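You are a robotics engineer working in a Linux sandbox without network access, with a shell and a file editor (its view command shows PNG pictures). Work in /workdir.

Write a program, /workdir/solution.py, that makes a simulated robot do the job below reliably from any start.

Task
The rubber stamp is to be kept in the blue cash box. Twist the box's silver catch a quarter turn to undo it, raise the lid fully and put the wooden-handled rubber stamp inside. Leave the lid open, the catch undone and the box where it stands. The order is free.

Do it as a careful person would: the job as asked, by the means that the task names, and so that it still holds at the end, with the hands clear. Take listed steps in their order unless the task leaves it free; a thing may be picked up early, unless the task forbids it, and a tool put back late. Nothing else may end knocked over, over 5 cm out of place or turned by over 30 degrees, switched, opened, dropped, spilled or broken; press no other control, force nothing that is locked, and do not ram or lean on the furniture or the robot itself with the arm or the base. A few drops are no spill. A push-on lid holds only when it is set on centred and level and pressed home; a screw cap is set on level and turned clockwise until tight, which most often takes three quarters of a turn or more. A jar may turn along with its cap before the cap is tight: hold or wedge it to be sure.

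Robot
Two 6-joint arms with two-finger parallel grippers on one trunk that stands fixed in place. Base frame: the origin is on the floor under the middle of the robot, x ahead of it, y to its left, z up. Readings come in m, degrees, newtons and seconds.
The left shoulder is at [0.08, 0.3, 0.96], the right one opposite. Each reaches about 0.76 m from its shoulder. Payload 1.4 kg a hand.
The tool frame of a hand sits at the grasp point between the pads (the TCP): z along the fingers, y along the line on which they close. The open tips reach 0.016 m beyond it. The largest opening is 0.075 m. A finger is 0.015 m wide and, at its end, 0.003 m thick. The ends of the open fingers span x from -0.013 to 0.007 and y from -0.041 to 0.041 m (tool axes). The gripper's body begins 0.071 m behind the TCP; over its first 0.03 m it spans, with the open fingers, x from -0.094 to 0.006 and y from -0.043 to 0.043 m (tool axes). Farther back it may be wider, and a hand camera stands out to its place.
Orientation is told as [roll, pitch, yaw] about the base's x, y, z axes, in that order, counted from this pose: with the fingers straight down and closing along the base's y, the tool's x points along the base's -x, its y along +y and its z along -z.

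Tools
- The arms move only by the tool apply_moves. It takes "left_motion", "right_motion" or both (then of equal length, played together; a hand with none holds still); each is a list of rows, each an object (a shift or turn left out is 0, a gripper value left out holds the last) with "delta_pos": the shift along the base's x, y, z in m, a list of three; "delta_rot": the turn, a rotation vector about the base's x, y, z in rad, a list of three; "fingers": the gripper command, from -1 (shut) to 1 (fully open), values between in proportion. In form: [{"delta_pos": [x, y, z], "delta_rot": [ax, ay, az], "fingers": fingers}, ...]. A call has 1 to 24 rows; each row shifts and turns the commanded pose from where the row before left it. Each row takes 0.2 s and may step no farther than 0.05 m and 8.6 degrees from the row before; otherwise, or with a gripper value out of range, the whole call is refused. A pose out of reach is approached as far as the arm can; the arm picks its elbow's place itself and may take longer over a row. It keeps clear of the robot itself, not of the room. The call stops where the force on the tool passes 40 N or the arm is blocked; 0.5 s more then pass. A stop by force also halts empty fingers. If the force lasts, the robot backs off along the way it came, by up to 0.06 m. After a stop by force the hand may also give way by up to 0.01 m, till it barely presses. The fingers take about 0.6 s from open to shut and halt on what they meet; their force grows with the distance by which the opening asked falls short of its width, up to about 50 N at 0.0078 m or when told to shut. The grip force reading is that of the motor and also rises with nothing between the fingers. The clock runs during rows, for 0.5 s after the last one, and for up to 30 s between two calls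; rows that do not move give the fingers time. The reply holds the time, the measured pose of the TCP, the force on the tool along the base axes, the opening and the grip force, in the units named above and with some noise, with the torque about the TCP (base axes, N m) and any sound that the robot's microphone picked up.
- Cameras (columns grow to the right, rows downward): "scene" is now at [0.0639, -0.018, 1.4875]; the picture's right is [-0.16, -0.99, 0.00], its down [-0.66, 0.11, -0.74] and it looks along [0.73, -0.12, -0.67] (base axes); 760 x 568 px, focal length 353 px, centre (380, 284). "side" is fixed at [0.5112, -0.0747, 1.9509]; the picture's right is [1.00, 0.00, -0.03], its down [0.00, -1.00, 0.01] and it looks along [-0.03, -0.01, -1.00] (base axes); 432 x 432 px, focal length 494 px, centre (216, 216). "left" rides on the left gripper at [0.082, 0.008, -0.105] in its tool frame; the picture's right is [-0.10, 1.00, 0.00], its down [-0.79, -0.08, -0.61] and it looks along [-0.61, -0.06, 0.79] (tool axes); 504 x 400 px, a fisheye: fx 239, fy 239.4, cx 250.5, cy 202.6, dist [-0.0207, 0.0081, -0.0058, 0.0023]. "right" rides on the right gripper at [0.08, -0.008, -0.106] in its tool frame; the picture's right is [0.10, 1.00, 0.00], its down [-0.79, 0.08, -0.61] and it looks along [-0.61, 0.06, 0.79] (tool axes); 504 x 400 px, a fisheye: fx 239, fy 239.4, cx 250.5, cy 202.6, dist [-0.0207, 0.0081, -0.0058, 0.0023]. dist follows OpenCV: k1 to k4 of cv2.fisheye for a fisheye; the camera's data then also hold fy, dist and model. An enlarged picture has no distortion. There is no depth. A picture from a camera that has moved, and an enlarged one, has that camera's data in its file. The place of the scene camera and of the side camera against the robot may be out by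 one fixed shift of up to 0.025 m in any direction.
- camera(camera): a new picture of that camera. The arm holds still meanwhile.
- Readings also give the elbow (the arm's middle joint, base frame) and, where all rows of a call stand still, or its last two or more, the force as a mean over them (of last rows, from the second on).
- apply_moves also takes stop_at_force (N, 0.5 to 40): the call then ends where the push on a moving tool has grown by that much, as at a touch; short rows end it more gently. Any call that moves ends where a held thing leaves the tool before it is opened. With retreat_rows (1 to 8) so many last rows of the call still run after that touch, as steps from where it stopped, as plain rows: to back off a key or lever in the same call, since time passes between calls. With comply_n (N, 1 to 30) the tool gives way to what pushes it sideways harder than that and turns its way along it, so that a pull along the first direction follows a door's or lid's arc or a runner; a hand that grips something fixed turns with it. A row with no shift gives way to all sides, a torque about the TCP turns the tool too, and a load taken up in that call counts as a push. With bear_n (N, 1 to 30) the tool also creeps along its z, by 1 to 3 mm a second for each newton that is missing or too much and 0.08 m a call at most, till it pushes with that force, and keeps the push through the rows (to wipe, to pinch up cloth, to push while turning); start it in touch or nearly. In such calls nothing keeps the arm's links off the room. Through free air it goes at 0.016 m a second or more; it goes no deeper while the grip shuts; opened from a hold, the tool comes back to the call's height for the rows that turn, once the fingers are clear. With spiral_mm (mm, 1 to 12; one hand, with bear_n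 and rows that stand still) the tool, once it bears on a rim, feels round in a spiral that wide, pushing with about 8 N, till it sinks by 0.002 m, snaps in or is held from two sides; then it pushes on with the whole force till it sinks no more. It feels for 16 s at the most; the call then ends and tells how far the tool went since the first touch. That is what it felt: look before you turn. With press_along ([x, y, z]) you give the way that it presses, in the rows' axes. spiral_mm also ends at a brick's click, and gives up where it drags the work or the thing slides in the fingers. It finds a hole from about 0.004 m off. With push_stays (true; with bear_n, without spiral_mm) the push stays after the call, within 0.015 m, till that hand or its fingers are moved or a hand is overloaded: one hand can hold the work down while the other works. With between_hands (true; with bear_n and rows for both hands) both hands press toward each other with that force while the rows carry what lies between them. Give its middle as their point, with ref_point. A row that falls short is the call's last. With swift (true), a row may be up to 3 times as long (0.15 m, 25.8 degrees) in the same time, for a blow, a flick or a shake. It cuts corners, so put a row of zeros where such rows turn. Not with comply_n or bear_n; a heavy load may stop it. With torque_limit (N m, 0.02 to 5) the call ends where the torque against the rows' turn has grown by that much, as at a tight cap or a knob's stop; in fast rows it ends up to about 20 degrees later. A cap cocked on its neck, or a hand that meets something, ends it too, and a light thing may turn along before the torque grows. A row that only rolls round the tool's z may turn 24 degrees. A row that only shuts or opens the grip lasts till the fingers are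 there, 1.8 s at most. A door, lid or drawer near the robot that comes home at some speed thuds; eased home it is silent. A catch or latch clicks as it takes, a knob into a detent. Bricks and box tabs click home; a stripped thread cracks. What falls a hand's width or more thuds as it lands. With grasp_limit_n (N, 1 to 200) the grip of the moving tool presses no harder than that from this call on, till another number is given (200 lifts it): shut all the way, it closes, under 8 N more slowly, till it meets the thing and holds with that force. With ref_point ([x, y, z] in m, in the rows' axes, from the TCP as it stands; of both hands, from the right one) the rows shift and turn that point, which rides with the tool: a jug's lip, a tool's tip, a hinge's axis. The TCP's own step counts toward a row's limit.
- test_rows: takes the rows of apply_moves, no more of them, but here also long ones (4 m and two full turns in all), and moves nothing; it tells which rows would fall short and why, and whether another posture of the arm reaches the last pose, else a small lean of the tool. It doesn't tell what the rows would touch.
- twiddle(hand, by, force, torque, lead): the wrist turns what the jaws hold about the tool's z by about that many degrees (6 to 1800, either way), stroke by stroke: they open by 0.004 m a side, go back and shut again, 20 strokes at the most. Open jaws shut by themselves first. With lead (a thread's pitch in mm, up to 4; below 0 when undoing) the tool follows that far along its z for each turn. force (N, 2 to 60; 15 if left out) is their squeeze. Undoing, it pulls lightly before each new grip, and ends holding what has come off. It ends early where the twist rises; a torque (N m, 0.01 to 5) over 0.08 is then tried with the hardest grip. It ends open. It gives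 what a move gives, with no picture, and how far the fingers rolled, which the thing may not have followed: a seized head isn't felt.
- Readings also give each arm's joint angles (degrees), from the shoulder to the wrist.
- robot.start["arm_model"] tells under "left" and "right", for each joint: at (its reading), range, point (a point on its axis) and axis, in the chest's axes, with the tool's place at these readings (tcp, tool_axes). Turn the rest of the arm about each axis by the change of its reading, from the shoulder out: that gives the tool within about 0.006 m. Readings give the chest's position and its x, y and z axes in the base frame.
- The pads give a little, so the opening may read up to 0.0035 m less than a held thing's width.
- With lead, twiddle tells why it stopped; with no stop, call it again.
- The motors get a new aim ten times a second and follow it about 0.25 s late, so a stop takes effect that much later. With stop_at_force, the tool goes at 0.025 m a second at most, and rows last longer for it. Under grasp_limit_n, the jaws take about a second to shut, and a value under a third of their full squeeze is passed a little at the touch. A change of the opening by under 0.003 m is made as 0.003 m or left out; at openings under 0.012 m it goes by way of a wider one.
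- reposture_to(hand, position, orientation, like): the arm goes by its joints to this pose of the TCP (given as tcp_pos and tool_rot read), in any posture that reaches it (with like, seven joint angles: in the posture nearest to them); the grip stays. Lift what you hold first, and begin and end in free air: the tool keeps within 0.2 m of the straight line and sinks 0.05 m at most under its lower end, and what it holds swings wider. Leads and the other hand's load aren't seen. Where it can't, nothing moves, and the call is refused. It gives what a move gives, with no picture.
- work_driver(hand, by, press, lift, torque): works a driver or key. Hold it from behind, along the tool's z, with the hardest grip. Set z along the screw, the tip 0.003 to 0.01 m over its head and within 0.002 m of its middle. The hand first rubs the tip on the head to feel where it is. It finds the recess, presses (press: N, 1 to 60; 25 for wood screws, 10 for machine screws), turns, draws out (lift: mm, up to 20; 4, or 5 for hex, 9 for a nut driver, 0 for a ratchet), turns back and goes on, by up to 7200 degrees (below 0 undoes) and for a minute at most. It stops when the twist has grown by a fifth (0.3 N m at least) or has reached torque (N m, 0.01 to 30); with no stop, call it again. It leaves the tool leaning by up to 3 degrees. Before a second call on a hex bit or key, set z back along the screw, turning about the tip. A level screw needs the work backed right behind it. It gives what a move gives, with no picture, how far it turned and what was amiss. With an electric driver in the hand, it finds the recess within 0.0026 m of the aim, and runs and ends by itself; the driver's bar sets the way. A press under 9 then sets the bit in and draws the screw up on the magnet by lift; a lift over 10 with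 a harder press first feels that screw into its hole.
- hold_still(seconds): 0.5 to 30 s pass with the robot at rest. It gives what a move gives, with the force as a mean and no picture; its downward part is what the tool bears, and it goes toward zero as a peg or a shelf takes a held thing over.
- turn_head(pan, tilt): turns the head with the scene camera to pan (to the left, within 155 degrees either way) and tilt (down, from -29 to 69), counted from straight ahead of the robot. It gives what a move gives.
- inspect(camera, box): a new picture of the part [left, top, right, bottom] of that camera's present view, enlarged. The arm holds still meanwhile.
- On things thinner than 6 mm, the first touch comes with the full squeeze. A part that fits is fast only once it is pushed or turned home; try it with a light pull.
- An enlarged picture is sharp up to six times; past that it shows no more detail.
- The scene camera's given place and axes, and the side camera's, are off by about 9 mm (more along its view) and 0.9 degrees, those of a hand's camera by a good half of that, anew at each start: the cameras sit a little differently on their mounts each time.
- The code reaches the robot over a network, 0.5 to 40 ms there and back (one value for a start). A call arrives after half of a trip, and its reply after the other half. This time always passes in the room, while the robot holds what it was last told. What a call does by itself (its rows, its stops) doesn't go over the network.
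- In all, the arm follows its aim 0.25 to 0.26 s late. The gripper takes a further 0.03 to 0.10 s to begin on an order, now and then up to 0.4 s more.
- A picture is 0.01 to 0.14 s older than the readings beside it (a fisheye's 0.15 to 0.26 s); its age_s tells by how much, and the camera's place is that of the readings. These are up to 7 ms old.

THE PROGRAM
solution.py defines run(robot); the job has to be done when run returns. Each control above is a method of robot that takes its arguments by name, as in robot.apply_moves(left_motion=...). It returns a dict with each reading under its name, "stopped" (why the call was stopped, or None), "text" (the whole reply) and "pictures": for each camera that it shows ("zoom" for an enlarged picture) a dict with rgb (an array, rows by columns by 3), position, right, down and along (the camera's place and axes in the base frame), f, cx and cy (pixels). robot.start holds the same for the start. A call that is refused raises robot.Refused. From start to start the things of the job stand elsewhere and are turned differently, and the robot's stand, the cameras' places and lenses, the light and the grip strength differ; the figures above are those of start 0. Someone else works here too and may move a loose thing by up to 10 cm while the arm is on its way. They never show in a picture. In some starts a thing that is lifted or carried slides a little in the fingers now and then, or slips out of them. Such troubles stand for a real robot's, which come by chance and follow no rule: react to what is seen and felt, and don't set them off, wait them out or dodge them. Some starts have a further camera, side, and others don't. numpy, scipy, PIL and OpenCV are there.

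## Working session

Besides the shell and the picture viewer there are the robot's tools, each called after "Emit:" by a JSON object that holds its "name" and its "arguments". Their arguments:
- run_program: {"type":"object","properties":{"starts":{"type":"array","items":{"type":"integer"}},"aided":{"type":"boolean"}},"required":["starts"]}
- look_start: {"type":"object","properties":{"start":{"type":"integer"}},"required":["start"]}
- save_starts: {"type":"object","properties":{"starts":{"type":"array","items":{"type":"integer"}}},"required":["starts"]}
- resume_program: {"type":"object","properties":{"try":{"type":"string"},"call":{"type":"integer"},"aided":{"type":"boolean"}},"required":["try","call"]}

Start 0 reads:
clock: 0.0
left_tcp_pos: [0.3938, 0.2994, 0.8917]
left_tool_rot: [0.4, 0.8, -0.6]
left_force: [-1.2, 0.0, -0.2]
left_ft_torque: [0.03, 0.02, -0.01]
left_opening: 0.0749
left_grip_force: 0.2
left_joint angles: [0.3, 26.4, 0.0, 92.3, 62.1, 90.4, -0.3]
left_elbow: [0.198, 0.299, 1.196]
right_tcp_pos: [0.398, -0.3024, 0.8846]
right_tool_rot: [-0.3, -0.2, 0.0]
right_force: [-0.5, -0.9, 0.7]
right_ft_torque: [-0.01, 0.02, 0.01]
right_opening: 0.0749
right_grip_force: 0.1
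right_joint angles: [-0.3, 26.7, 0.0, 93.3, 59.8, 90.3, -0.3]
right_elbow: [0.1989, -0.3009, 1.196]
chest position: [0.0001, 0.0, 0.9601]
chest axes: [[1.0, 0.0, 0.0], [0.0, 1.0, 0.0], [0.0, 0.0, 1.0]]
head pan, tilt: [-9.3, 42.3]
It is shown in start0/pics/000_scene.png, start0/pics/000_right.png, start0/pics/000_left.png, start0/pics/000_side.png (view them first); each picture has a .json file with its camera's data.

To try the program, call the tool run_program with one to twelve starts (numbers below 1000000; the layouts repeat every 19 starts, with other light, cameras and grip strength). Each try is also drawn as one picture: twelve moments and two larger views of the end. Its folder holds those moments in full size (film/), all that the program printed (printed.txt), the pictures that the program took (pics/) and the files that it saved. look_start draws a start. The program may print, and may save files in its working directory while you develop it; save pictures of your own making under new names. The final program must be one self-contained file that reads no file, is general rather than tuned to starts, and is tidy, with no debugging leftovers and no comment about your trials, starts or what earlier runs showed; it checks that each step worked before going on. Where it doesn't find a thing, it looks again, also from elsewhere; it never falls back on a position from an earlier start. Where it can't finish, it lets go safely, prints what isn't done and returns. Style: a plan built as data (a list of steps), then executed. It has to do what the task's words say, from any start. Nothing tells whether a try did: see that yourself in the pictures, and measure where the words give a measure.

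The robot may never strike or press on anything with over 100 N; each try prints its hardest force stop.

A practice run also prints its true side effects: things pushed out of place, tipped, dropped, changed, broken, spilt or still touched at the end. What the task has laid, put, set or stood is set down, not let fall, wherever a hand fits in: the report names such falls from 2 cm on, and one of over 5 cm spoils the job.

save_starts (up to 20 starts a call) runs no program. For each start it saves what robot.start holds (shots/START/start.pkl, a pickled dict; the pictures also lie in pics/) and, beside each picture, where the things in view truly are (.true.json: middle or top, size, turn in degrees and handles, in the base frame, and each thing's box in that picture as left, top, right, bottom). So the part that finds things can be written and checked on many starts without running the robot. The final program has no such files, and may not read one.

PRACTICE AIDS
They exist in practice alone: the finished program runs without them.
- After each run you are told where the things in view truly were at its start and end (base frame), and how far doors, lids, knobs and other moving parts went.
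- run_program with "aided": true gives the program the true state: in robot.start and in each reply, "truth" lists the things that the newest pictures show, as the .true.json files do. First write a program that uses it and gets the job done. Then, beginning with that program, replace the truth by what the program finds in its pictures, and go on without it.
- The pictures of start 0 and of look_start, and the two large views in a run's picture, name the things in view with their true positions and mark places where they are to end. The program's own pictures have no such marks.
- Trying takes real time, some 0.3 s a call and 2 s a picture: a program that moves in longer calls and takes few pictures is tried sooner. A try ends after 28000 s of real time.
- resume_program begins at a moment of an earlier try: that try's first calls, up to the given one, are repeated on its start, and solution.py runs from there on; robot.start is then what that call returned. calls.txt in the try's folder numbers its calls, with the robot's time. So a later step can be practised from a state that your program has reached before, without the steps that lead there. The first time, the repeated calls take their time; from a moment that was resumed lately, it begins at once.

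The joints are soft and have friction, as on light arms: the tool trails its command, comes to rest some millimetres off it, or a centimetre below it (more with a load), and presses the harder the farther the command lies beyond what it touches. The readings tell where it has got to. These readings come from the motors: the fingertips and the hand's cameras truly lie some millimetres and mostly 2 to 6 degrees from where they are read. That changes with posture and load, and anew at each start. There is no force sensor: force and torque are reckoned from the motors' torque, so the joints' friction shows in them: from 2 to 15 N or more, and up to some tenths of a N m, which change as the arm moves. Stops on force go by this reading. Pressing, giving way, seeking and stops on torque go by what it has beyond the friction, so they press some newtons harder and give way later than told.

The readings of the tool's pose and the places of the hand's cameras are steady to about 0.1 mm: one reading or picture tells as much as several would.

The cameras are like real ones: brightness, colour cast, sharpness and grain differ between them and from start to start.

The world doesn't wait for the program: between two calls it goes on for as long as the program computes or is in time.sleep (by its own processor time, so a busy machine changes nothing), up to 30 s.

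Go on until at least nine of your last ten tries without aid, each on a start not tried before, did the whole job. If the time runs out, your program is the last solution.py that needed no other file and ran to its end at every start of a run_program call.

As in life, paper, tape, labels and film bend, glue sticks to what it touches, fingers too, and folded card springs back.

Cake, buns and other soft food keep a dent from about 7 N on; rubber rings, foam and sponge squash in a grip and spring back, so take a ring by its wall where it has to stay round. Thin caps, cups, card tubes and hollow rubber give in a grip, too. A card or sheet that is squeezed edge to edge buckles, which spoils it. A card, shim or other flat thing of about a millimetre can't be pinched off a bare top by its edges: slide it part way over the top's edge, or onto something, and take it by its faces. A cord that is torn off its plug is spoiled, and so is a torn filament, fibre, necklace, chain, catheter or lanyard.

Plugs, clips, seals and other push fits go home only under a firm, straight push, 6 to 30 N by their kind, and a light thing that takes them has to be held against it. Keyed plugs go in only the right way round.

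```bash
cd /workdir; ls -laR . | head -50; cat start0/pics/*.json; nproc; free -g; python3 -c "import sys, cv2, numpy, scipy; print(sys.version, cv2.__version__, numpy.__version__, scipy.__version__)"; pip list 2>/dev/null
```

```text
.:
total 16
drwxr-xr-x  4 agent agent 4096 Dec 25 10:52 .
drwxr-xr-x 22 root  root  4096 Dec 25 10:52 ..
drwxr-xr-x  2 agent agent 4096 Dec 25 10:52 pics
drwxr-xr-x  3 agent agent 4096 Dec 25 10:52 start0

./pics:
total 8
drwxr-xr-x 2 agent agent 4096 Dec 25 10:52 .
drwxr-xr-x 4 agent agent 4096 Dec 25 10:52 ..

./start0:
total 12
drwxr-xr-x 3 agent agent 4096 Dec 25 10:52 .
drwxr-xr-x 4 agent agent 4096 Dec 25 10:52 ..
drwxr-xr-x 2 agent agent 4096 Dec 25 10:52 pics

./start0/pics:
total 1228
drwxr-xr-x 2 agent agent   4096 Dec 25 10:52 .
drwxr-xr-x 3 agent agent   4096 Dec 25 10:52 ..
-rw-r--r-- 1 agent agent    274 Jan  1  1970 000_left.json
-rw-r--r-- 1 agent agent 220950 Jan  1  1970 000_left.png
-rw-r--r-- 1 agent agent    276 Jan  1  1970 000_right.json
-rw-r--r-- 1 agent agent 231843 Jan  1  1970 000_right.png
-rw-r--r-- 1 agent agent    197 Jan  1  1970 000_scene.json
-rw-r--r-- 1 agent agent 527211 Jan  1  1970 000_scene.png
-rw-r--r-- 1 agent agent    196 Jan  1  1970 000_side.json
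-rw-r--r-- 1 agent agent 248421 Jan  1  1970 000_side.png
{"position": [0.3137, 0.3071, 0.9973], "right": [0.1074, 0.9943, 0.0036], "down": [0.7941, -0.088, 0.6013], "along": [0.5982, -0.0617, -0.799], "f": 239.0, "cx": 250.5, "cy": 202.6, "fy": 239.4, "dist": [-0.0207, 0.0081, -0.0058, 0.0023], "model": "fisheye", "age_s": 0.172}{"position": [0.3178, -0.3113, 0.9898], "right": [-0.098, 0.9952, -0.0065], "down": [0.7837, 0.0813, 0.6157], "along": [0.6133, 0.0552, -0.7879], "f": 239.0, "cx": 250.5, "cy": 202.6, "fy": 239.4, "dist": [-0.0207, 0.0081, -0.0058, 0.0023], "model": "fisheye", "age_s": 0.208}{"position": [0.0639, -0.018, 1.4875], "right": [-0.1618, -0.9868, 0.0], "down": [-0.6638, 0.1088, -0.74], "along": [0.7302, -0.1197, -0.6727], "f": 353.2, "cx": 380.0, "cy": 284.0, "age_s": 0.133}{"position": [0.5112, -0.0747, 1.9509], "right": [0.9996, 0.0, -0.0279], "down": [0.0002, -1.0, 0.0059], "along": [-0.0279, -0.0059, -0.9996], "f": 493.9, "cx": 216.0, "cy": 216.0, "age_s": 0.105}2
               total        used        free      shared  buff/cache   available
Mem:               3           0           3           0           0           3
Swap:              0           0           0
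3.13.15 (main, Aug  5 2026, 12:25:43) [GCC 15.3.0] 4.12.0 2.3.5 1.16.1
```

View /workdir/start0/pics/000_scene.png

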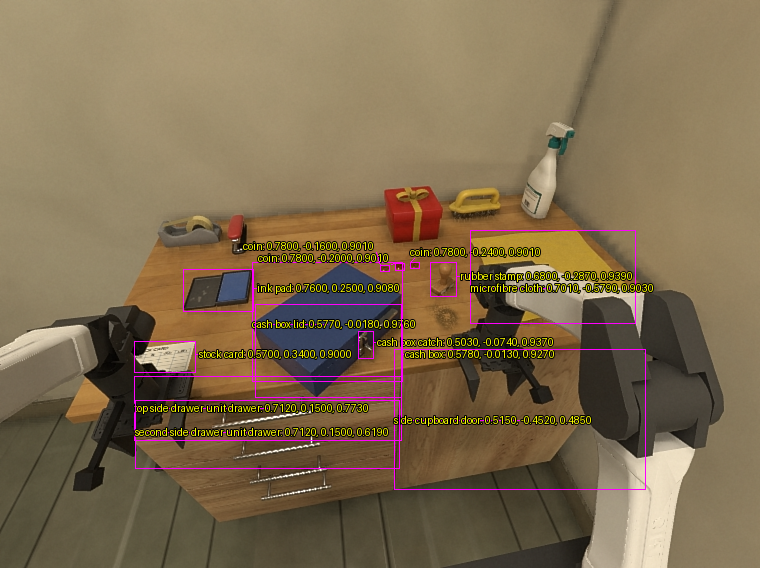

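View /workdir/start0/pics/000_right.png

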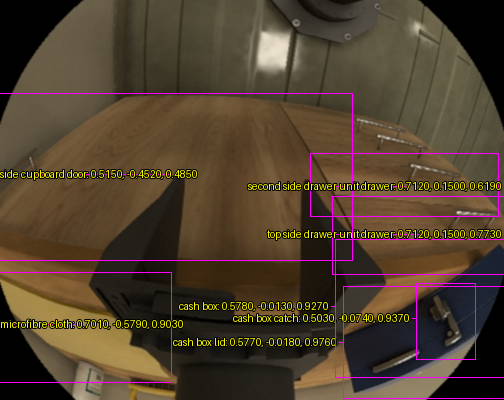

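View /workdir/start0/pics/000_left.png

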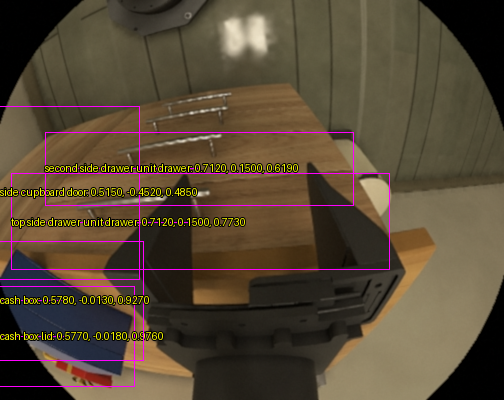

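View /workdir/start0/pics/000_side.png

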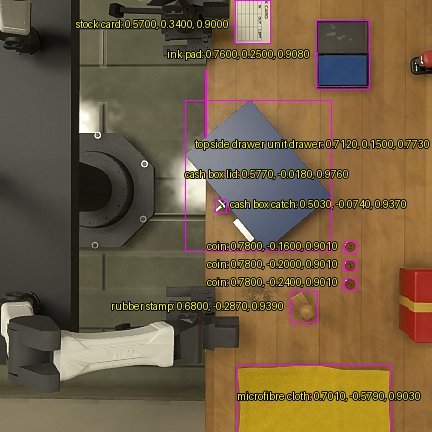

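Emit:
{"name": "save_starts", "arguments": {"starts": [0,1,2,3,4,5,6,7,8,9,10,11,12,13,14,15,16,17,18]}}

```text
shots/0: start.pkl, pics/000_scene.true.json, pics/000_right.true.json, pics/000_left.true.json, pics/000_side.true.json
shots/1: start.pkl, pics/000_scene.true.json, pics/000_right.true.json, pics/000_left.true.json, pics/000_side.true.json
shots/2: start.pkl, pics/000_scene.true.json, pics/000_right.true.json, pics/000_left.true.json, pics/000_side.true.json
shots/3: start.pkl, pics/000_scene.true.json, pics/000_right.true.json, pics/000_left.true.json, pics/000_side.true.json
shots/4: start.pkl, pics/000_scene.true.json, pics/000_right.true.json, pics/000_left.true.json, pics/000_side.true.json
shots/5: start.pkl, pics/000_scene.true.json, pics/000_right.true.json, pics/000_left.true.json, pics/000_side.true.json
shots/6: start.pkl, pics/000_scene.true.json, pics/000_right.true.json, pics/000_left.true.json, pics/000_side.true.json
shots/7: start.pkl, pics/000_scene.true.json, pics/000_right.true.json, pics/000_left.true.json, pics/000_side.true.json
shots/8: start.pkl, pics/000_scene.true.json, pics/000_right.true.json, pics/000_left.true.json, pics/000_side.true.json
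shots/9: start.pkl, pics/000_scene.true.json, pics/000_right.true.json, pics/000_left.true.json, pics/000_side.true.json
shots/10: start.pkl, pics/000_scene.true.json, pics/000_right.true.json, pics/000_left.true.json, pics/000_side.true.json
shots/11: start.pkl, pics/000_scene.true.json, pics/000_right.true.json, pics/000_left.true.json, pics/000_side.true.json
shots/12: start.pkl, pics/000_scene.true.json, pics/000_right.true.json, pics/000_left.true.json, pics/000_side.true.json
shots/13: start.pkl, pics/000_scene.true.json, pics/000_right.true.json, pics/000_left.true.json, pics/000_side.true.json
shots/14: start.pkl, pics/000_scene.true.json, pics/000_right.true.json, pics/000_left.true.json, pics/000_side.true.json
shots/15: start.pkl, pics/000_scene.true.json, pics/000_right.true.json, pics/000_left.true.json, pics/000_side.true.json
shots/16: start.pkl, pics/000_scene.true.json, pics/000_right.true.json, pics/000_left.true.json, pics/000_side.true.json
shots/17: start.pkl, pics/000_scene.true.json, pics/000_right.true.json, pics/000_left.true.json, pics/000_side.true.json
shots/18: start.pkl, pics/000_scene.true.json, pics/000_right.true.json, pics/000_left.true.json, pics/000_side.true.json
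```

```bash
cd /workdir; ls shots/0 shots/0/pics; cat shots/0/pics/000_scene.true.json; echo; python3 -c "
import pickle, numpy as np
d=pickle.load(open('shots/0/start.pkl','rb'))
for k,v in d.items():
    if k=='pictures':
        for c,p in v.items(): print(c,{a:(b if a!='rgb' else b.shape) for a,b in p.items()})
    else: print(k,':',v)
"
```

```text
shots/0:
pics
start.pkl

shots/0/pics:
000_left.json
000_left.png
000_left.true.json
000_right.json
000_right.png
000_right.true.json
000_scene.json
000_scene.png
000_scene.true.json
000_side.json
000_side.png
000_side.true.json
{"time_s": 0.0, "things": [{"name": "cash box catch", "centre": [0.503, -0.074, 0.937], "handles": [[0.498, -0.08, 0.929]], "moves": "turns", "axis": [-0.76, -0.64, 0.0], "pivot": [0.508, -0.072, 0.929], "now": 0.0, "shut_open": [0.0, 90.0], "box": [358, 331, 373, 358]}, {"name": "cash box lid", "centre": [0.577, -0.018, 0.976], "handles": [[0.55, -0.126, 0.962]], "moves": "turns", "axis": [-0.64, 0.76, 0.0], "pivot": [0.645, 0.043, 0.955], "now": -0.0, "shut_open": [0.0, 105.0], "box": [252, 262, 402, 381]}, {"name": "rubber stamp", "centre": [0.68, -0.287, 0.939], "size": [0.062, 0.032, 0.078], "yaw": -57.0, "tilt": 0, "foot_top_z": [0.9, 0.978], "handles": [[0.68, -0.287, 0.961]], "box": [430, 262, 456, 296]}, {"name": "cash box", "centre": [0.578, -0.013, 0.927], "size": [0.17, 0.25, 0.055], "yaw": 40.0, "tilt": 0, "foot_top_z": [0.9, 0.955], "box": [255, 304, 401, 397]}, {"name": "stock card", "centre": [0.57, 0.34, 0.9], "size": [0.127, 0.076, 0.0], "yaw": -90.0, "tilt": 0, "foot_top_z": [0.9, 0.9], "box": [134, 341, 195, 372]}, {"name": "top side drawer unit drawer", "centre": [0.712, 0.15, 0.773], "handles": [[0.468, 0.15, 0.792]], "moves": "slides", "axis": [-1.0, 0.0, 0.0], "now": 0.0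, "shut_open": [0.0, 0.475], "box": [134, 376, 401, 440]}, {"name": "ink pad", "centre": [0.76, 0.25, 0.908], "size": [0.11, 0.144, 0.016], "yaw": 0.0, "tilt": 0, "foot_top_z": [0.9, 0.916], "box": [183, 269, 253, 311]}, {"name": "coin", "centre": [0.78, -0.24, 0.901], "size": [0.024, 0.024, 0.002], "yaw": 60.0, "tilt": 0, "foot_top_z": [0.9, 0.902], "box": [410, 262, 419, 268]}, {"name": "coin", "centre": [0.78, -0.2, 0.901], "size": [0.024, 0.024, 0.002], "yaw": 30.0, "tilt": 0, "foot_top_z": [0.9, 0.902], "box": [395, 263, 404, 270]}, {"name": "coin", "centre": [0.78, -0.16, 0.901], "size": [0.024, 0.024, 0.002], "yaw": 0.0, "tilt": 0, "foot_top_z": [0.9, 0.902], "box": [380, 265, 389, 271]}, {"name": "microfibre cloth", "centre": [0.701, -0.579, 0.903], "corners": [[0.863, -0.424, 0.903], [0.54, -0.422, 0.905], [0.531, -0.745, 0.903], [0.855, -0.747, 0.904]], "top_z": 0.906, "own_corners": [[0.531, -0.745, 0.903], [0.855, -0.747, 0.904], [0.863, -0.424, 0.903], [0.54, -0.422, 0.905]], "lies_open": 1.0, "box": [470, 230, 635, 323]}, {"name": "side cupboard door", "centre": [0.515, -0.452, 0.485], "handles": [[0.468, -0.705, 0.747]], "moves": "turns", "axis": [0.0, 0.0, -1.0], "pivot": [0.506, -0.153, 0.484], "now": 0.0, "shut_open": [0.0, 108.0], "box": [394, 349, 645, 489]}, {"name": "second side drawer unit drawer", "centre": [0.712, 0.15, 0.619], "handles": [[0.468, 0.15, 0.638]], "moves": "slides", "axis": [-1.0, 0.0, 0.0], "now": 0.0, "shut_open": [0.0, 0.475], "box": [135, 400, 399, 468]}]}
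stopped : None
text : clock: 0.0
left_tcp_pos: [0.3938, 0.2994, 0.8917]
left_tool_rot: [0.4, 0.8, -0.6]
left_force: [-1.2, 0.0, -0.2]
left_ft_torque: [0.03, 0.02, -0.01]
left_opening: 0.0749
left_grip_force: 0.2
left_joint angles: [0.3, 26.4, 0.0, 92.3, 62.1, 90.4, -0.3]
left_elbow: [0.198, 0.299, 1.196]
right_tcp_pos: [0.398, -0.3024, 0.8846]
right_tool_rot: [-0.3, -0.2, 0.0]
right_force: [-0.5, -0.9, 0.7]
right_ft_torque: [-0.01, 0.02, 0.01]
right_opening: 0.0749
right_grip_force: 0.1
right_joint angles: [-0.3, 26.7, 0.0, 93.3, 59.8, 90.3, -0.3]
right_elbow: [0.1989, -0.3009, 1.196]
chest position: [0.0001, 0.0, 0.9601]
chest axes: [[1.0, 0.0, 0.0], [0.0, 1.0, 0.0], [0.0, 0.0, 1.0]]
head pan, tilt: [-9.3, 42.3]
clock : 0.0
left_tcp_pos : [0.3938, 0.2994, 0.8917]
left_tool_rot : [0.4, 0.8, -0.6]
left_force : [-1.2, 0.0, -0.2]
left_ft_torque : [0.03, 0.02, -0.01]
left_opening : 0.0749
left_grip_force : 0.2
left_joint angles : [0.3, 26.4, 0.0, 92.3, 62.1, 90.4, -0.3]
left_elbow : [0.198, 0.299, 1.196]
right_tcp_pos : [0.398, -0.3024, 0.8846]
right_tool_rot : [-0.3, -0.2, 0.0]
right_force : [-0.5, -0.9, 0.7]
right_ft_torque : [-0.01, 0.02, 0.01]
right_opening : 0.0749
right_grip_force : 0.1
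right_joint angles : [-0.3, 26.7, 0.0, 93.3, 59.8, 90.3, -0.3]
right_elbow : [0.1989, -0.3009, 1.196]
chest position : [0.0001, 0.0, 0.9601]
chest axes : [[1.0, 0.0, 0.0], [0.0, 1.0, 0.0], [0.0, 0.0, 1.0]]
head pan, tilt : [-9.3, 42.3]
scene {'position': array([ 0.0639, -0.018 ,  1.4875]), 'right': array([-0.1618, -0.9868,  0.    ]), 'down': array([-0.6638,  0.1088, -0.74  ]), 'along': array([ 0.7302, -0.1197, -0.6727]), 'f': 353.2, 'cx': 380.0, 'cy': 284.0, 'age_s': 0.133, 'rgb': (568, 760, 3)}
right {'position': array([ 0.3178, -0.3113,  0.9898]), 'right': array([-0.098 ,  0.9952, -0.0065]), 'down': array([0.7837, 0.0813, 0.6157]), 'along': array([ 0.6133,  0.0552, -0.7879]), 'f': 239.0, 'cx': 250.5, 'cy': 202.6, 'fy': 239.4, 'dist': array([-0.0207,  0.0081, -0.0058,  0.0023]), 'model': 'fisheye', 'age_s': 0.208, 'rgb': (400, 504, 3)}
left {'position': array([0.3137, 0.3071, 0.9973]), 'right': array([0.1074, 0.9943, 0.0036]), 'down': array([ 0.7941, -0.088 ,  0.6013]), 'along': array([ 0.5982, -0.0617, -0.799 ]), 'f': 239.0, 'cx': 250.5, 'cy': 202.6, 'fy': 239.4, 'dist': array([-0.0207,  0.0081, -0.0058,  0.0023]), 'model': 'fisheye', 'age_s': 0.172, 'rgb': (400, 504, 3)}
side {'position': array([ 0.5112, -0.0747,  1.9509]), 'right': array([ 0.9996,  0.    , -0.0279]), 'down': array([ 2.0e-04, -1.0e+00,  5.9e-03]), 'along': array([-0.0279, -0.0059, -0.9996]), 'f': 493.9, 'cx': 216.0, 'cy': 216.0, 'age_s': 0.105, 'rgb': (432, 432, 3)}
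arm_model : {'left': {'at': [0.3, 26.43, 0.0, 92.32, 62.08, 90.36, -0.29], 'range': [[-148.0, 173.0], [-88.0, 118.0], [0.0, 0.0], [2.0, 175.0], [-88.0, 88.0], [2.0, 178.0], [-118.0, 118.0]], 'point': [[0.06, 0.3, -0.0409], [0.08, 0.2999, 0.0], [0.08, 0.2999, 0.0], [0.1975, 0.2992, 0.2364], [0.4412, 0.298, 0.1712], [0.4796, 0.2978, 0.0966], [0.4396, 0.2982, 0.0619]], 'axis': [[0.0, 0.0, -1.0], [0.0053, 1.0, 0.0], [0.0, 0.0, 0.0], [0.0053, 1.0, 0.0], [0.0053, 1.0, 0.0], [0.9999, -0.0053, -0.0143], [0.0143, -0.0064, 0.9999]], 'slides': [False, False, False, False, False, False, False], 'tcp': [0.3937, 0.2995, -0.0685], 'tool_axes': [[-0.9998, 0.0103, 0.0144], [0.0104, 0.9999, 0.0063], [-0.0143, 0.0064, -0.9999]]}, 'right': {'at': [-0.25, 26.74, 0.0, 93.26, 59.75, 90.27, -0.27], 'range': [[-148.0, 173.0], [-88.0, 118.0], [0.0, 0.0], [2.0, 175.0], [-88.0, 88.0], [2.0, 178.0], [-118.0, 118.0]], 'point': [[0.06, -0.3, -0.0409], [0.08, -0.3001, 0.0], [0.08, -0.3001, 0.0], [0.1988, -0.3006, 0.2358], [0.441, -0.3017, 0.1652], [0.4808, -0.3019, 0.0914], [0.4414, -0.3019, 0.0559]], 'axis': [[0.0, 0.0, 1.0], [0.0044, 1.0, 0.0], [0.0, 0.0, 0.0], [0.0044, 1.0, 0.0], [0.0044, 1.0, 0.0], [-1.0, 0.0044, -0.0042], [0.0042, -0.0048, -1.0]], 'slides': [False, False, False, False, False, False, False], 'tcp': [0.398, -0.3025, -0.0753], 'tool_axes': [[-1.0, -0.0003, -0.0042], [-0.0003, 1.0, -0.0048], [0.0042, -0.0048, -1.0]]}}
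```

```bash
cd /workdir; cat > /tmp/summ.py <<'E'
import pickle, json, glob, numpy as np, cv2
for s in range(19):
    d=pickle.load(open(f'shots/{s}/start.pkl','rb'))
    T={}
    for f in glob.glob(f'shots/{s}/pics/*.true.json'):
        for t in json.load(open(f))['things']: T[t['name']]=t
    b=T['cash box'];c=T.get('cash box catch');l=T['cash box lid'];st=T.get('rubber stamp')
    print(s,'box',b['centre'],b['size'],b['yaw'],'| stamp',st['centre'],st['size'],st['yaw'],st['tilt'], 'side' in d, d['head pan, tilt'], d['chest position'], d['right_tcp_pos'], d['left_tcp_pos'])
    a=np.radians(b['yaw']);R=np.array([[np.cos(a),-np.sin(a),0],[np.sin(a),np.cos(a),0],[0,0,1]])
    o=np.array(b['centre']);o[2]=b['foot_top_z'][0]
    f=lambda p:np.round(R.T@(np.array(p)-o),3)
    if c: print('    catch',f(c['centre']),f(c['handles'][0]),f(c['pivot']),np.round(R.T@c['axis'],2),c['now'],c['shut_open'],' lid',f(l['centre']),f(l['handles'][0]),f(l['pivot']),np.round(R.T@l['axis'],2),l['shut_open'])
    print('    ',[k for k in T if not k.startswith('cash') and 'drawer' not in k])
ims=[pickle.load(open(f'shots/{s}/start.pkl','rb'))['scene']['rgb'] for s in range(19)]
print([i.shape for i in ims])
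for k in range(0,19,4):
    t=[cv2.resize(i,(760,568)) for i in ims[k:k+4]]
    while len(t)<4:t.append(np.zeros_like(t[0]))
    cv2.imwrite(f'/tmp/m{k}.png',np.vstack([np.hstack(t[:2]),np.hstack(t[2:])])[:,:,::-1])
E
python3 /tmp/summ.py
```

```text
0 box [0.578, -0.013, 0.927] [0.17, 0.25, 0.055] 40.0 | stamp [0.68, -0.287, 0.939] [0.062, 0.032, 0.078] -57.0 0 False [-9.3, 42.3] [0.0001, 0.0, 0.9601] [0.398, -0.3024, 0.8846] [0.3938, 0.2994, 0.8917]
    catch [-0.097  0.001  0.037] [-0.104  0.     0.029] [-0.092 -0.     0.029] [-0.99 -0.    0.  ] 0.0 [0.0, 90.0]  lid [-0.004 -0.003  0.076] [-0.094 -0.069  0.062] [ 0.087 -0.     0.055] [-0.    0.99  0.  ] [0.0, 105.0]
     ['rubber stamp', 'stock card', 'ink pad', 'coin', 'microfibre cloth', 'side cupboard door']
1 box [0.691, 0.129, 0.927] [0.17, 0.25, 0.055] -117.0 | stamp [0.699, -0.207, 0.939] [0.062, 0.032, 0.078] 31.0 0 False [-6.9, 41.8] [-0.0, 0.0001, 0.9601] [0.3982, -0.2977, 0.8843] [0.3971, 0.3, 0.8854]
    catch [-0.096  0.002  0.037] [-0.104 -0.     0.029] [-0.091 -0.     0.029] [-1. -0.  0.] 0.0 [0.0, 90.0]  lid [-0.004 -0.003  0.076] [-0.094 -0.069  0.062] [0.087 0.001 0.055] [-0.  1.  0.] [0.0, 105.0]
     ['rubber stamp', 'stock card', 'microfibre cloth', 'ink pad', 'coin', 'side cupboard door']
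2 box [0.591, 0.061, 0.927] [0.17, 0.25, 0.055] 174.0 | stamp [0.803, -0.102, 0.939] [0.062, 0.032, 0.078] -62.0 0 False [-2.9, 51.0] [-0.0, -0.0001, 0.9601] [0.3976, -0.2995, 0.8846] [0.3966, 0.2981, 0.8854]
    catch [-0.097  0.002  0.037] [-0.104  0.     0.029] [-0.091 -0.001  0.029] [-1. -0.  0.] 0.0 [0.0, 90.0]  lid [-0.004 -0.002  0.076] [-0.093 -0.068  0.062] [0.087 0.    0.055] [-0.  1.  0.] [0.0, 105.0]
     ['rubber stamp', 'stock card', 'ink pad', 'coin', 'microfibre cloth', 'side cupboard door']
3 box [0.628, -0.097, 0.927] [0.17, 0.25, 0.055] -46.0 | stamp [0.829, -0.23, 0.939] [0.062, 0.032, 0.078] 143.0 0 False [3.5, 37.1] [-0.0001, -0.0001, 0.9602] [0.3979, -0.3024, 0.8846] [0.3941, 0.2977, 0.8905]
    catch [-0.096  0.003  0.037] [-0.104  0.     0.029] [-0.091  0.001  0.029] [-1.  0.  0.] 0.0 [0.0, 90.0]  lid [-0.004 -0.003  0.076] [-0.094 -0.067  0.062] [ 0.087 -0.001  0.055] [0. 1. 0.] [0.0, 105.0]
     ['rubber stamp', 'stock card', 'coin', 'ink pad']
4 box [0.706, 0.102, 0.927] [0.17, 0.25, 0.055] -129.0 | stamp [0.591, -0.117, 0.939] [0.062, 0.032, 0.078] -76.0 0 False [14.5, 45.7] [0.0001, 0.0001, 0.9601] [0.3976, -0.2973, 0.8827] [0.3942, 0.3029, 0.8912]
    catch [-0.096  0.003  0.037] [-0.104  0.001  0.029] [-0.091  0.001  0.029] [-0.99  0.01  0.  ] 0.0 [0.0, 90.0]  lid [-0.004 -0.003  0.076] [-0.095 -0.068  0.062] [ 0.087 -0.001  0.055] [0.01 0.99 0.  ] [0.0, 105.0]
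     ['rubber stamp', 'stock card', 'microfibre cloth', 'ink pad', 'coin', 'side cupboard door']
5 box [0.545, -0.032, 0.927] [0.17, 0.25, 0.055] -8.0 | stamp [0.734, -0.177, 0.939] [0.062, 0.032, 0.078] -96.0 0 False [-21.2, 37.3] [0.0001, 0.0003, 0.9601] [0.3977, -0.2977, 0.8844] [0.3965, 0.2997, 0.8858]
    catch [-0.096  0.002  0.037] [-0.104 -0.     0.029] [-0.091 -0.001  0.029] [-1.   -0.01  0.  ] 0.0 [0.0, 90.0]  lid [-0.004 -0.003  0.076] [-0.093 -0.069  0.062] [0.087 0.    0.055] [-0.01  1.    0.  ] [0.0, 105.0]
     ['rubber stamp', 'stock card', 'ink pad', 'coin', 'microfibre cloth', 'side cupboard door']
6 box [0.591, 0.09, 0.927] [0.17, 0.25, 0.055] 8.0 | stamp [0.584, -0.161, 0.939] [0.062, 0.032, 0.078] 138.0 0 False [-6.3, 38.6] [-0.0, -0.0, 0.9599] [0.3994, -0.2982, 0.8842] [0.3973, 0.2997, 0.886]
    catch [-0.097  0.002  0.037] [-0.104  0.     0.029] [-0.091  0.001  0.029] [-1.    0.01  0.  ] 0.0 [0.0, 90.0]  lid [-0.004 -0.002  0.076] [-0.094 -0.068  0.062] [ 0.087 -0.     0.055] [0.01 1.   0.  ] [0.0, 105.0]
     ['rubber stamp', 'stock card', 'ink pad', 'coin', 'microfibre cloth', 'side cupboard door']
7 box [0.612, -0.03, 0.927] [0.17, 0.25, 0.055] 21.0 | stamp [0.676, -0.27, 0.939] [0.062, 0.032, 0.078] 120.0 0 False [0.0, 38.7] [0.0001, -0.0001, 0.96] [0.3974, -0.2997, 0.8845] [0.3946, 0.3027, 0.8887]
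    catch [-0.097  0.002  0.037] [-0.104  0.     0.029] [-0.091 -0.     0.029] [-1. -0.  0.] 0.0 [0.0, 90.0]  lid [-0.004 -0.003  0.076] [-0.094 -0.068  0.062] [ 0.087 -0.     0.055] [-0.  1.  0.] [0.0, 105.0]
     ['rubber stamp', 'stock card', 'ink pad', 'coin', 'microfibre cloth', 'side cupboard door']
8 box [0.568, -0.049, 0.927] [0.17, 0.25, 0.055] -89.0 | stamp [0.782, -0.091, 0.939] [0.062, 0.032, 0.078] -41.0 0 False [-7.3, 52.8] [-0.0001, -0.0001, 0.9599] [0.3982, -0.3029, 0.8844] [0.3994, 0.2997, 0.886]
    catch [-0.096  0.002  0.037] [-0.104 -0.     0.029] [-0.091 -0.     0.029] [-1. -0.  0.] 0.0 [0.0, 90.0]  lid [-0.004 -0.003  0.076] [-0.093 -0.068  0.062] [0.087 0.    0.055] [-0.  1.  0.] [0.0, 105.0]
     ['rubber stamp', 'stock card', 'ink pad', 'coin', 'microfibre cloth', 'side cupboard door']
9 box [0.586, -0.067, 0.927] [0.17, 0.25, 0.055] -161.0 | stamp [0.708, -0.31, 0.939] [0.062, 0.032, 0.078] -100.0 0 False [-23.3, 45.7] [0.0001, 0.0001, 0.9599] [0.3941, -0.3018, 0.8846] [0.3982, 0.2974, 0.8856]
    catch [-0.096  0.003  0.037] [-0.104 -0.     0.029] [-0.091  0.001  0.029] [-1.    0.01  0.  ] 0.0 [0.0, 90.0]  lid [-0.004 -0.003  0.076] [-0.094 -0.068  0.062] [ 0.087 -0.     0.055] [0.01 1.   0.  ] [0.0, 105.0]
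     ['rubber stamp', 'stock card', 'ink pad', 'coin', 'microfibre cloth', 'side cupboard door']
10 box [0.673, 0.039, 0.927] [0.17, 0.25, 0.055] -107.0 | stamp [0.704, -0.159, 0.939] [0.062, 0.032, 0.078] 83.0 0 False [1.9, 34.0] [0.0, 0.0001, 0.9599] [0.3969, -0.2995, 0.8841] [0.3996, 0.3002, 0.8973]
    catch [-0.096  0.003  0.037] [-0.104  0.001  0.029] [-0.091  0.     0.029] [-1.    0.01  0.  ] 0.0 [0.0, 90.0]  lid [-0.004 -0.002  0.076] [-0.094 -0.068  0.062] [ 0.087 -0.001  0.055] [0.01 1.   0.  ] [0.0, 105.0]
     ['rubber stamp', 'stock card', 'ink pad', 'microfibre cloth', 'side cupboard door', 'coin']
11 box [0.548, 0.1, 0.927] [0.17, 0.25, 0.055] -174.0 | stamp [0.765, -0.032, 0.939] [0.062, 0.032, 0.078] -150.0 0 False [10.3, 45.0] [0.0001, 0.0002, 0.9601] [0.3971, -0.3001, 0.8846] [0.3974, 0.2978, 0.8855]
    catch [-0.096  0.002  0.037] [-0.104 -0.     0.029] [-0.092 -0.     0.029] [-1.  0.  0.] 0.0 [0.0, 90.0]  lid [-0.004 -0.003  0.076] [-0.094 -0.068  0.062] [ 0.087 -0.     0.055] [0. 1. 0.] [0.0, 105.0]
     ['rubber stamp', 'stock card', 'ink pad', 'microfibre cloth', 'coin', 'side cupboard door']
12 box [0.591, 0.091, 0.927] [0.17, 0.25, 0.055] -167.0 | stamp [0.624, -0.15, 0.939] [0.062, 0.032, 0.078] 19.0 0 False [-5.8, 41.9] [0.0003, 0.0002, 0.9601] [0.3056, -0.3001, 0.8843] [0.3069, 0.2988, 0.8842]
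    catch [-0.096  0.002  0.037] [-0.104 -0.001  0.029] [-0.091 -0.     0.029] [-1.   -0.01  0.  ] 0.0 [0.0, 90.0]  lid [-0.004 -0.003  0.076] [-0.094 -0.069  0.062] [0.087 0.    0.055] [-0.01  1.    0.  ] [0.0, 105.0]
     ['rubber stamp', 'stock card', 'microfibre cloth', 'ink pad', 'side cupboard door']
13 box [0.671, 0.021, 0.927] [0.17, 0.25, 0.055] -97.0 | stamp [0.709, -0.156, 0.939] [0.062, 0.032, 0.078] 102.0 0 False [16.3, 39.8] [0.0, -0.0, 0.9599] [0.3985, -0.3026, 0.8846] [0.3981, 0.2991, 0.8849]
    catch [-0.097  0.002  0.037] [-0.104 -0.001  0.029] [-0.091 -0.     0.029] [-1. -0.  0.] 0.0 [0.0, 90.0]  lid [-0.004 -0.002  0.076] [-0.093 -0.068  0.062] [0.087 0.001 0.055] [-0.  1.  0.] [0.0, 105.0]
     ['rubber stamp', 'stock card', 'ink pad', 'microfibre cloth', 'coin', 'side cupboard door']
14 box [0.559, 0.087, 0.927] [0.17, 0.25, 0.055] 165.0 | stamp [0.66, -0.282, 0.939] [0.062, 0.032, 0.078] 96.0 0 False [-11.7, 50.6] [0.0001, -0.0001, 0.9602] [0.3983, -0.3, 0.8842] [0.3933, 0.3008, 0.8896]
    catch [-0.097  0.002  0.037] [-0.105 -0.     0.029] [-0.091 -0.001  0.029] [-1.  0.  0.] 0.0 [0.0, 90.0]  lid [-0.004 -0.003  0.076] [-0.093 -0.069  0.062] [0.087 0.    0.055] [0. 1. 0.] [0.0, 105.0]
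     ['rubber stamp', 'stock card', 'ink pad', 'coin', 'microfibre cloth', 'side cupboard door']
15 box [0.68, -0.039, 0.927] [0.17, 0.25, 0.055] -93.0 | stamp [0.656, -0.198, 0.939] [0.062, 0.032, 0.078] -121.0 0 False [6.2, 42.2] [0.0001, 0.0001, 0.9601] [0.3935, -0.3028, 0.8844] [0.394, 0.2994, 0.8912]
    catch [-0.096  0.002  0.037] [-0.104  0.001  0.029] [-0.091  0.     0.029] [-1.    0.01  0.  ] 0.0 [0.0, 90.0]  lid [-0.004 -0.003  0.076] [-0.095 -0.068  0.062] [ 0.087 -0.     0.055] [0.01 1.   0.  ] [0.0, 105.0]
     ['rubber stamp', 'stock card', 'ink pad', 'coin', 'microfibre cloth', 'side cupboard door']
16 box [0.7, 0.135, 0.927] [0.17, 0.25, 0.055] -103.0 | stamp [0.708, -0.176, 0.939] [0.062, 0.032, 0.078] 126.0 0 False [0.0, 42.5] [-0.0003, -0.0001, 0.9599] [0.3971, -0.3001, 0.8849] [0.3942, 0.3005, 0.8887]
    catch [-0.096  0.002  0.037] [-0.104  0.001  0.029] [-0.091  0.     0.029] [-1.    0.01  0.  ] 0.0 [0.0, 90.0]  lid [-0.004 -0.003  0.076] [-0.094 -0.067  0.062] [ 0.087 -0.     0.055] [0.01 1.   0.  ] [0.0, 105.0]
     ['rubber stamp', 'stock card', 'microfibre cloth', 'ink pad', 'coin', 'side cupboard door']
17 box [0.584, 0.088, 0.927] [0.17, 0.25, 0.055] -7.0 | stamp [0.728, -0.186, 0.939] [0.062, 0.032, 0.078] 25.0 0 False [10.0, 44.3] [-0.0, -0.0, 0.9602] [0.3977, -0.3025, 0.8845] [0.3969, 0.3023, 0.8853]
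    catch [-0.097  0.001  0.037] [-0.104 -0.001  0.029] [-0.091 -0.001  0.029] [-1.   -0.01  0.  ] 0.0 [0.0, 90.0]  lid [-0.004 -0.002  0.076] [-0.093 -0.069  0.062] [0.087 0.001 0.055] [-0.01  1.    0.  ] [0.0, 105.0]
     ['rubber stamp', 'stock card', 'ink pad', 'microfibre cloth', 'coin', 'side cupboard door']
18 box [0.588, -0.135, 0.927] [0.17, 0.25, 0.055] 175.0 | stamp [0.634, -0.344, 0.939] [0.062, 0.032, 0.078] 121.0 0 False [-25.7, 40.7] [0.0001, -0.0001, 0.9598] [0.3062, -0.3003, 0.8844] [0.3976, 0.303, 0.8851]
    catch [-0.097  0.002  0.037] [-0.104 -0.     0.029] [-0.091  0.     0.029] [-1.  0.  0.] 0.0 [0.0, 90.0]  lid [-0.004 -0.002  0.076] [-0.094 -0.068  0.062] [ 0.087 -0.     0.055] [0. 1. 0.] [0.0, 105.0]
     ['rubber stamp', 'stock card', 'ink pad']Traceback (most recent call last):
  File "/tmp/summ.py", line 14, in <module>
    ims=[pickle.load(open(f'shots/{s}/start.pkl','rb'))['scene']['rgb'] for s in range(19)]
         ~~~~~~~~~~~~~~~~~~~~~~~~~~~~~~~~~~~~~~~~~~~~~~^^^^^^^^^
KeyError: 'scene'
```

```bash
cd /workdir; mkdir -p view; cat > /tmp/summ2.py <<'E'
import pickle, json, glob, numpy as np, cv2
D=[pickle.load(open(f'shots/{s}/start.pkl','rb')) for s in range(19)]
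for s,d in enumerate(D):
    print(s,{c:(p['rgb'].shape,p['f'],np.round(p['position'],3).tolist()) for c,p in d['pictures'].items()})
ims=[d['pictures']['scene']['rgb'].copy() for d in D]
for s,i in enumerate(ims): cv2.putText(i,str(s),(10,30),0,1,(255,255,0),2)
for k in range(0,19,4):
    t=[cv2.resize(i,(760,568)) for i in ims[k:k+4]]
    while len(t)<4:t.append(np.zeros_like(t[0]))
    cv2.imwrite(f'view/m{k}.png',np.vstack([np.hstack(t[:2]),np.hstack(t[2:])])[:,:,::-1])
E
python3 /tmp/summ2.py
```

```text
0 {'scene': ((568, 760, 3), 353.2, [0.064, -0.018, 1.488]), 'right': ((400, 504, 3), 239.0, [0.318, -0.311, 0.99]), 'left': ((400, 504, 3), 239.0, [0.314, 0.307, 0.997]), 'side': ((432, 432, 3), 493.9, [0.511, -0.075, 1.951])}
1 {'scene': ((568, 760, 3), 287.3, [0.065, -0.013, 1.488]), 'right': ((400, 504, 3), 239.0, [0.319, -0.308, 0.99]), 'left': ((400, 504, 3), 239.0, [0.318, 0.308, 0.992]), 'side': ((432, 432, 3), 593.5, [0.225, 0.196, 2.258])}
2 {'scene': ((568, 760, 3), 313.3, [0.054, -0.005, 1.471]), 'right': ((400, 504, 3), 239.0, [0.319, -0.308, 0.99]), 'left': ((400, 504, 3), 239.0, [0.318, 0.307, 0.992]), 'side': ((432, 432, 3), 533.2, [0.577, -0.131, 1.951])}
3 {'scene': ((568, 760, 3), 365.0, [0.071, 0.007, 1.498]), 'right': ((400, 504, 3), 239.0, [0.318, -0.309, 0.99]), 'left': ((400, 504, 3), 239.0, [0.316, 0.308, 0.998]), 'side': ((432, 432, 3), 480.5, [0.358, 0.038, 1.946])}
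4 {'scene': ((568, 760, 3), 317.6, [0.058, 0.027, 1.481]), 'right': ((400, 504, 3), 239.0, [0.317, -0.306, 0.988]), 'left': ((400, 504, 3), 239.0, [0.316, 0.31, 0.998]), 'side': ((432, 432, 3), 508.6, [0.601, 0.202, 1.964])}
5 {'scene': ((568, 760, 3), 294.5, [0.063, -0.042, 1.498]), 'right': ((400, 504, 3), 239.0, [0.318, -0.306, 0.99]), 'left': ((400, 504, 3), 239.0, [0.317, 0.308, 0.992]), 'side': ((432, 432, 3), 458.6, [0.275, -0.013, 1.92])}
6 {'scene': ((568, 760, 3), 391.3, [0.069, -0.013, 1.495]), 'right': ((400, 504, 3), 239.0, [0.319, -0.308, 0.989]), 'left': ((400, 504, 3), 239.0, [0.318, 0.308, 0.992]), 'side': ((432, 432, 3), 536.8, [0.311, 0.174, 1.909])}
7 {'scene': ((568, 760, 3), 311.7, [0.069, 0.0, 1.495]), 'right': ((400, 504, 3), 239.0, [0.317, -0.306, 0.99]), 'left': ((400, 504, 3), 239.0, [0.316, 0.31, 0.996]), 'side': ((432, 432, 3), 530.2, [0.334, 0.039, 1.936])}
8 {'scene': ((568, 760, 3), 313.3, [0.05, -0.012, 1.468]), 'right': ((400, 504, 3), 239.0, [0.318, -0.308, 0.99]), 'left': ((400, 504, 3), 239.0, [0.318, 0.308, 0.991]), 'side': ((432, 432, 3), 487.5, [0.436, 0.276, 1.909])}
9 {'scene': ((568, 760, 3), 299.5, [0.052, -0.042, 1.481]), 'right': ((400, 504, 3), 239.0, [0.315, -0.311, 0.991]), 'left': ((400, 504, 3), 239.0, [0.318, 0.306, 0.992]), 'side': ((432, 432, 3), 392.9, [0.544, 0.083, 1.954])}
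10 {'scene': ((568, 760, 3), 348.9, [0.074, 0.004, 1.504]), 'right': ((400, 504, 3), 239.0, [0.318, -0.31, 0.99]), 'left': ((400, 504, 3), 239.0, [0.319, 0.308, 1.003]), 'side': ((432, 432, 3), 496.2, [0.792, 0.256, 1.904])}
11 {'scene': ((568, 760, 3), 342.0, [0.06, 0.019, 1.482]), 'right': ((400, 504, 3), 239.0, [0.316, -0.306, 0.99]), 'left': ((400, 504, 3), 239.0, [0.317, 0.307, 0.992]), 'side': ((432, 432, 3), 432.3, [0.707, -0.039, 1.92])}
12 {'scene': ((568, 760, 3), 379.9, [0.065, -0.011, 1.488]), 'right': ((400, 504, 3), 239.0, [0.227, -0.309, 0.99]), 'left': ((400, 504, 3), 239.0, [0.227, 0.308, 0.99]), 'side': ((432, 432, 3), 522.8, [0.597, 0.027, 1.958])}
13 {'scene': ((568, 760, 3), 319.2, [0.064, 0.032, 1.492]), 'right': ((400, 504, 3), 239.0, [0.324, -0.308, 0.984]), 'left': ((400, 504, 3), 239.0, [0.318, 0.308, 0.991]), 'side': ((432, 432, 3), 507.5, [0.3, 0.142, 1.918])}
14 {'scene': ((568, 760, 3), 339.7, [0.052, -0.02, 1.472]), 'right': ((400, 504, 3), 239.0, [0.318, -0.308, 0.99]), 'left': ((400, 504, 3), 239.0, [0.315, 0.309, 0.997]), 'side': ((432, 432, 3), 381.9, [0.548, -0.088, 1.936])}
15 {'scene': ((568, 760, 3), 336.9, [0.065, 0.012, 1.488]), 'right': ((400, 504, 3), 239.0, [0.315, -0.311, 0.991]), 'left': ((400, 504, 3), 239.0, [0.316, 0.307, 0.998]), 'side': ((432, 432, 3), 568.9, [0.266, -0.115, 1.913])}
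16 {'scene': ((568, 760, 3), 331.1, [0.065, 0.0, 1.487]), 'right': ((400, 504, 3), 239.0, [0.319, -0.308, 0.99]), 'left': ((400, 504, 3), 239.0, [0.316, 0.309, 0.996]), 'side': ((432, 432, 3), 489.0, [0.731, 0.262, 1.938])}
17 {'scene': ((568, 760, 3), 295.7, [0.061, 0.019, 1.484]), 'right': ((400, 504, 3), 239.0, [0.317, -0.309, 0.99]), 'left': ((400, 504, 3), 239.0, [0.317, 0.31, 0.992]), 'side': ((432, 432, 3), 588.9, [0.42, 0.186, 1.928])}
18 {'scene': ((568, 760, 3), 309.9, [0.056, -0.049, 1.491]), 'right': ((400, 504, 3), 239.0, [0.227, -0.307, 0.99]), 'left': ((400, 504, 3), 239.0, [0.318, 0.31, 0.991]), 'side': ((432, 432, 3), 431.7, [0.594, -0.033, 1.967])}
```

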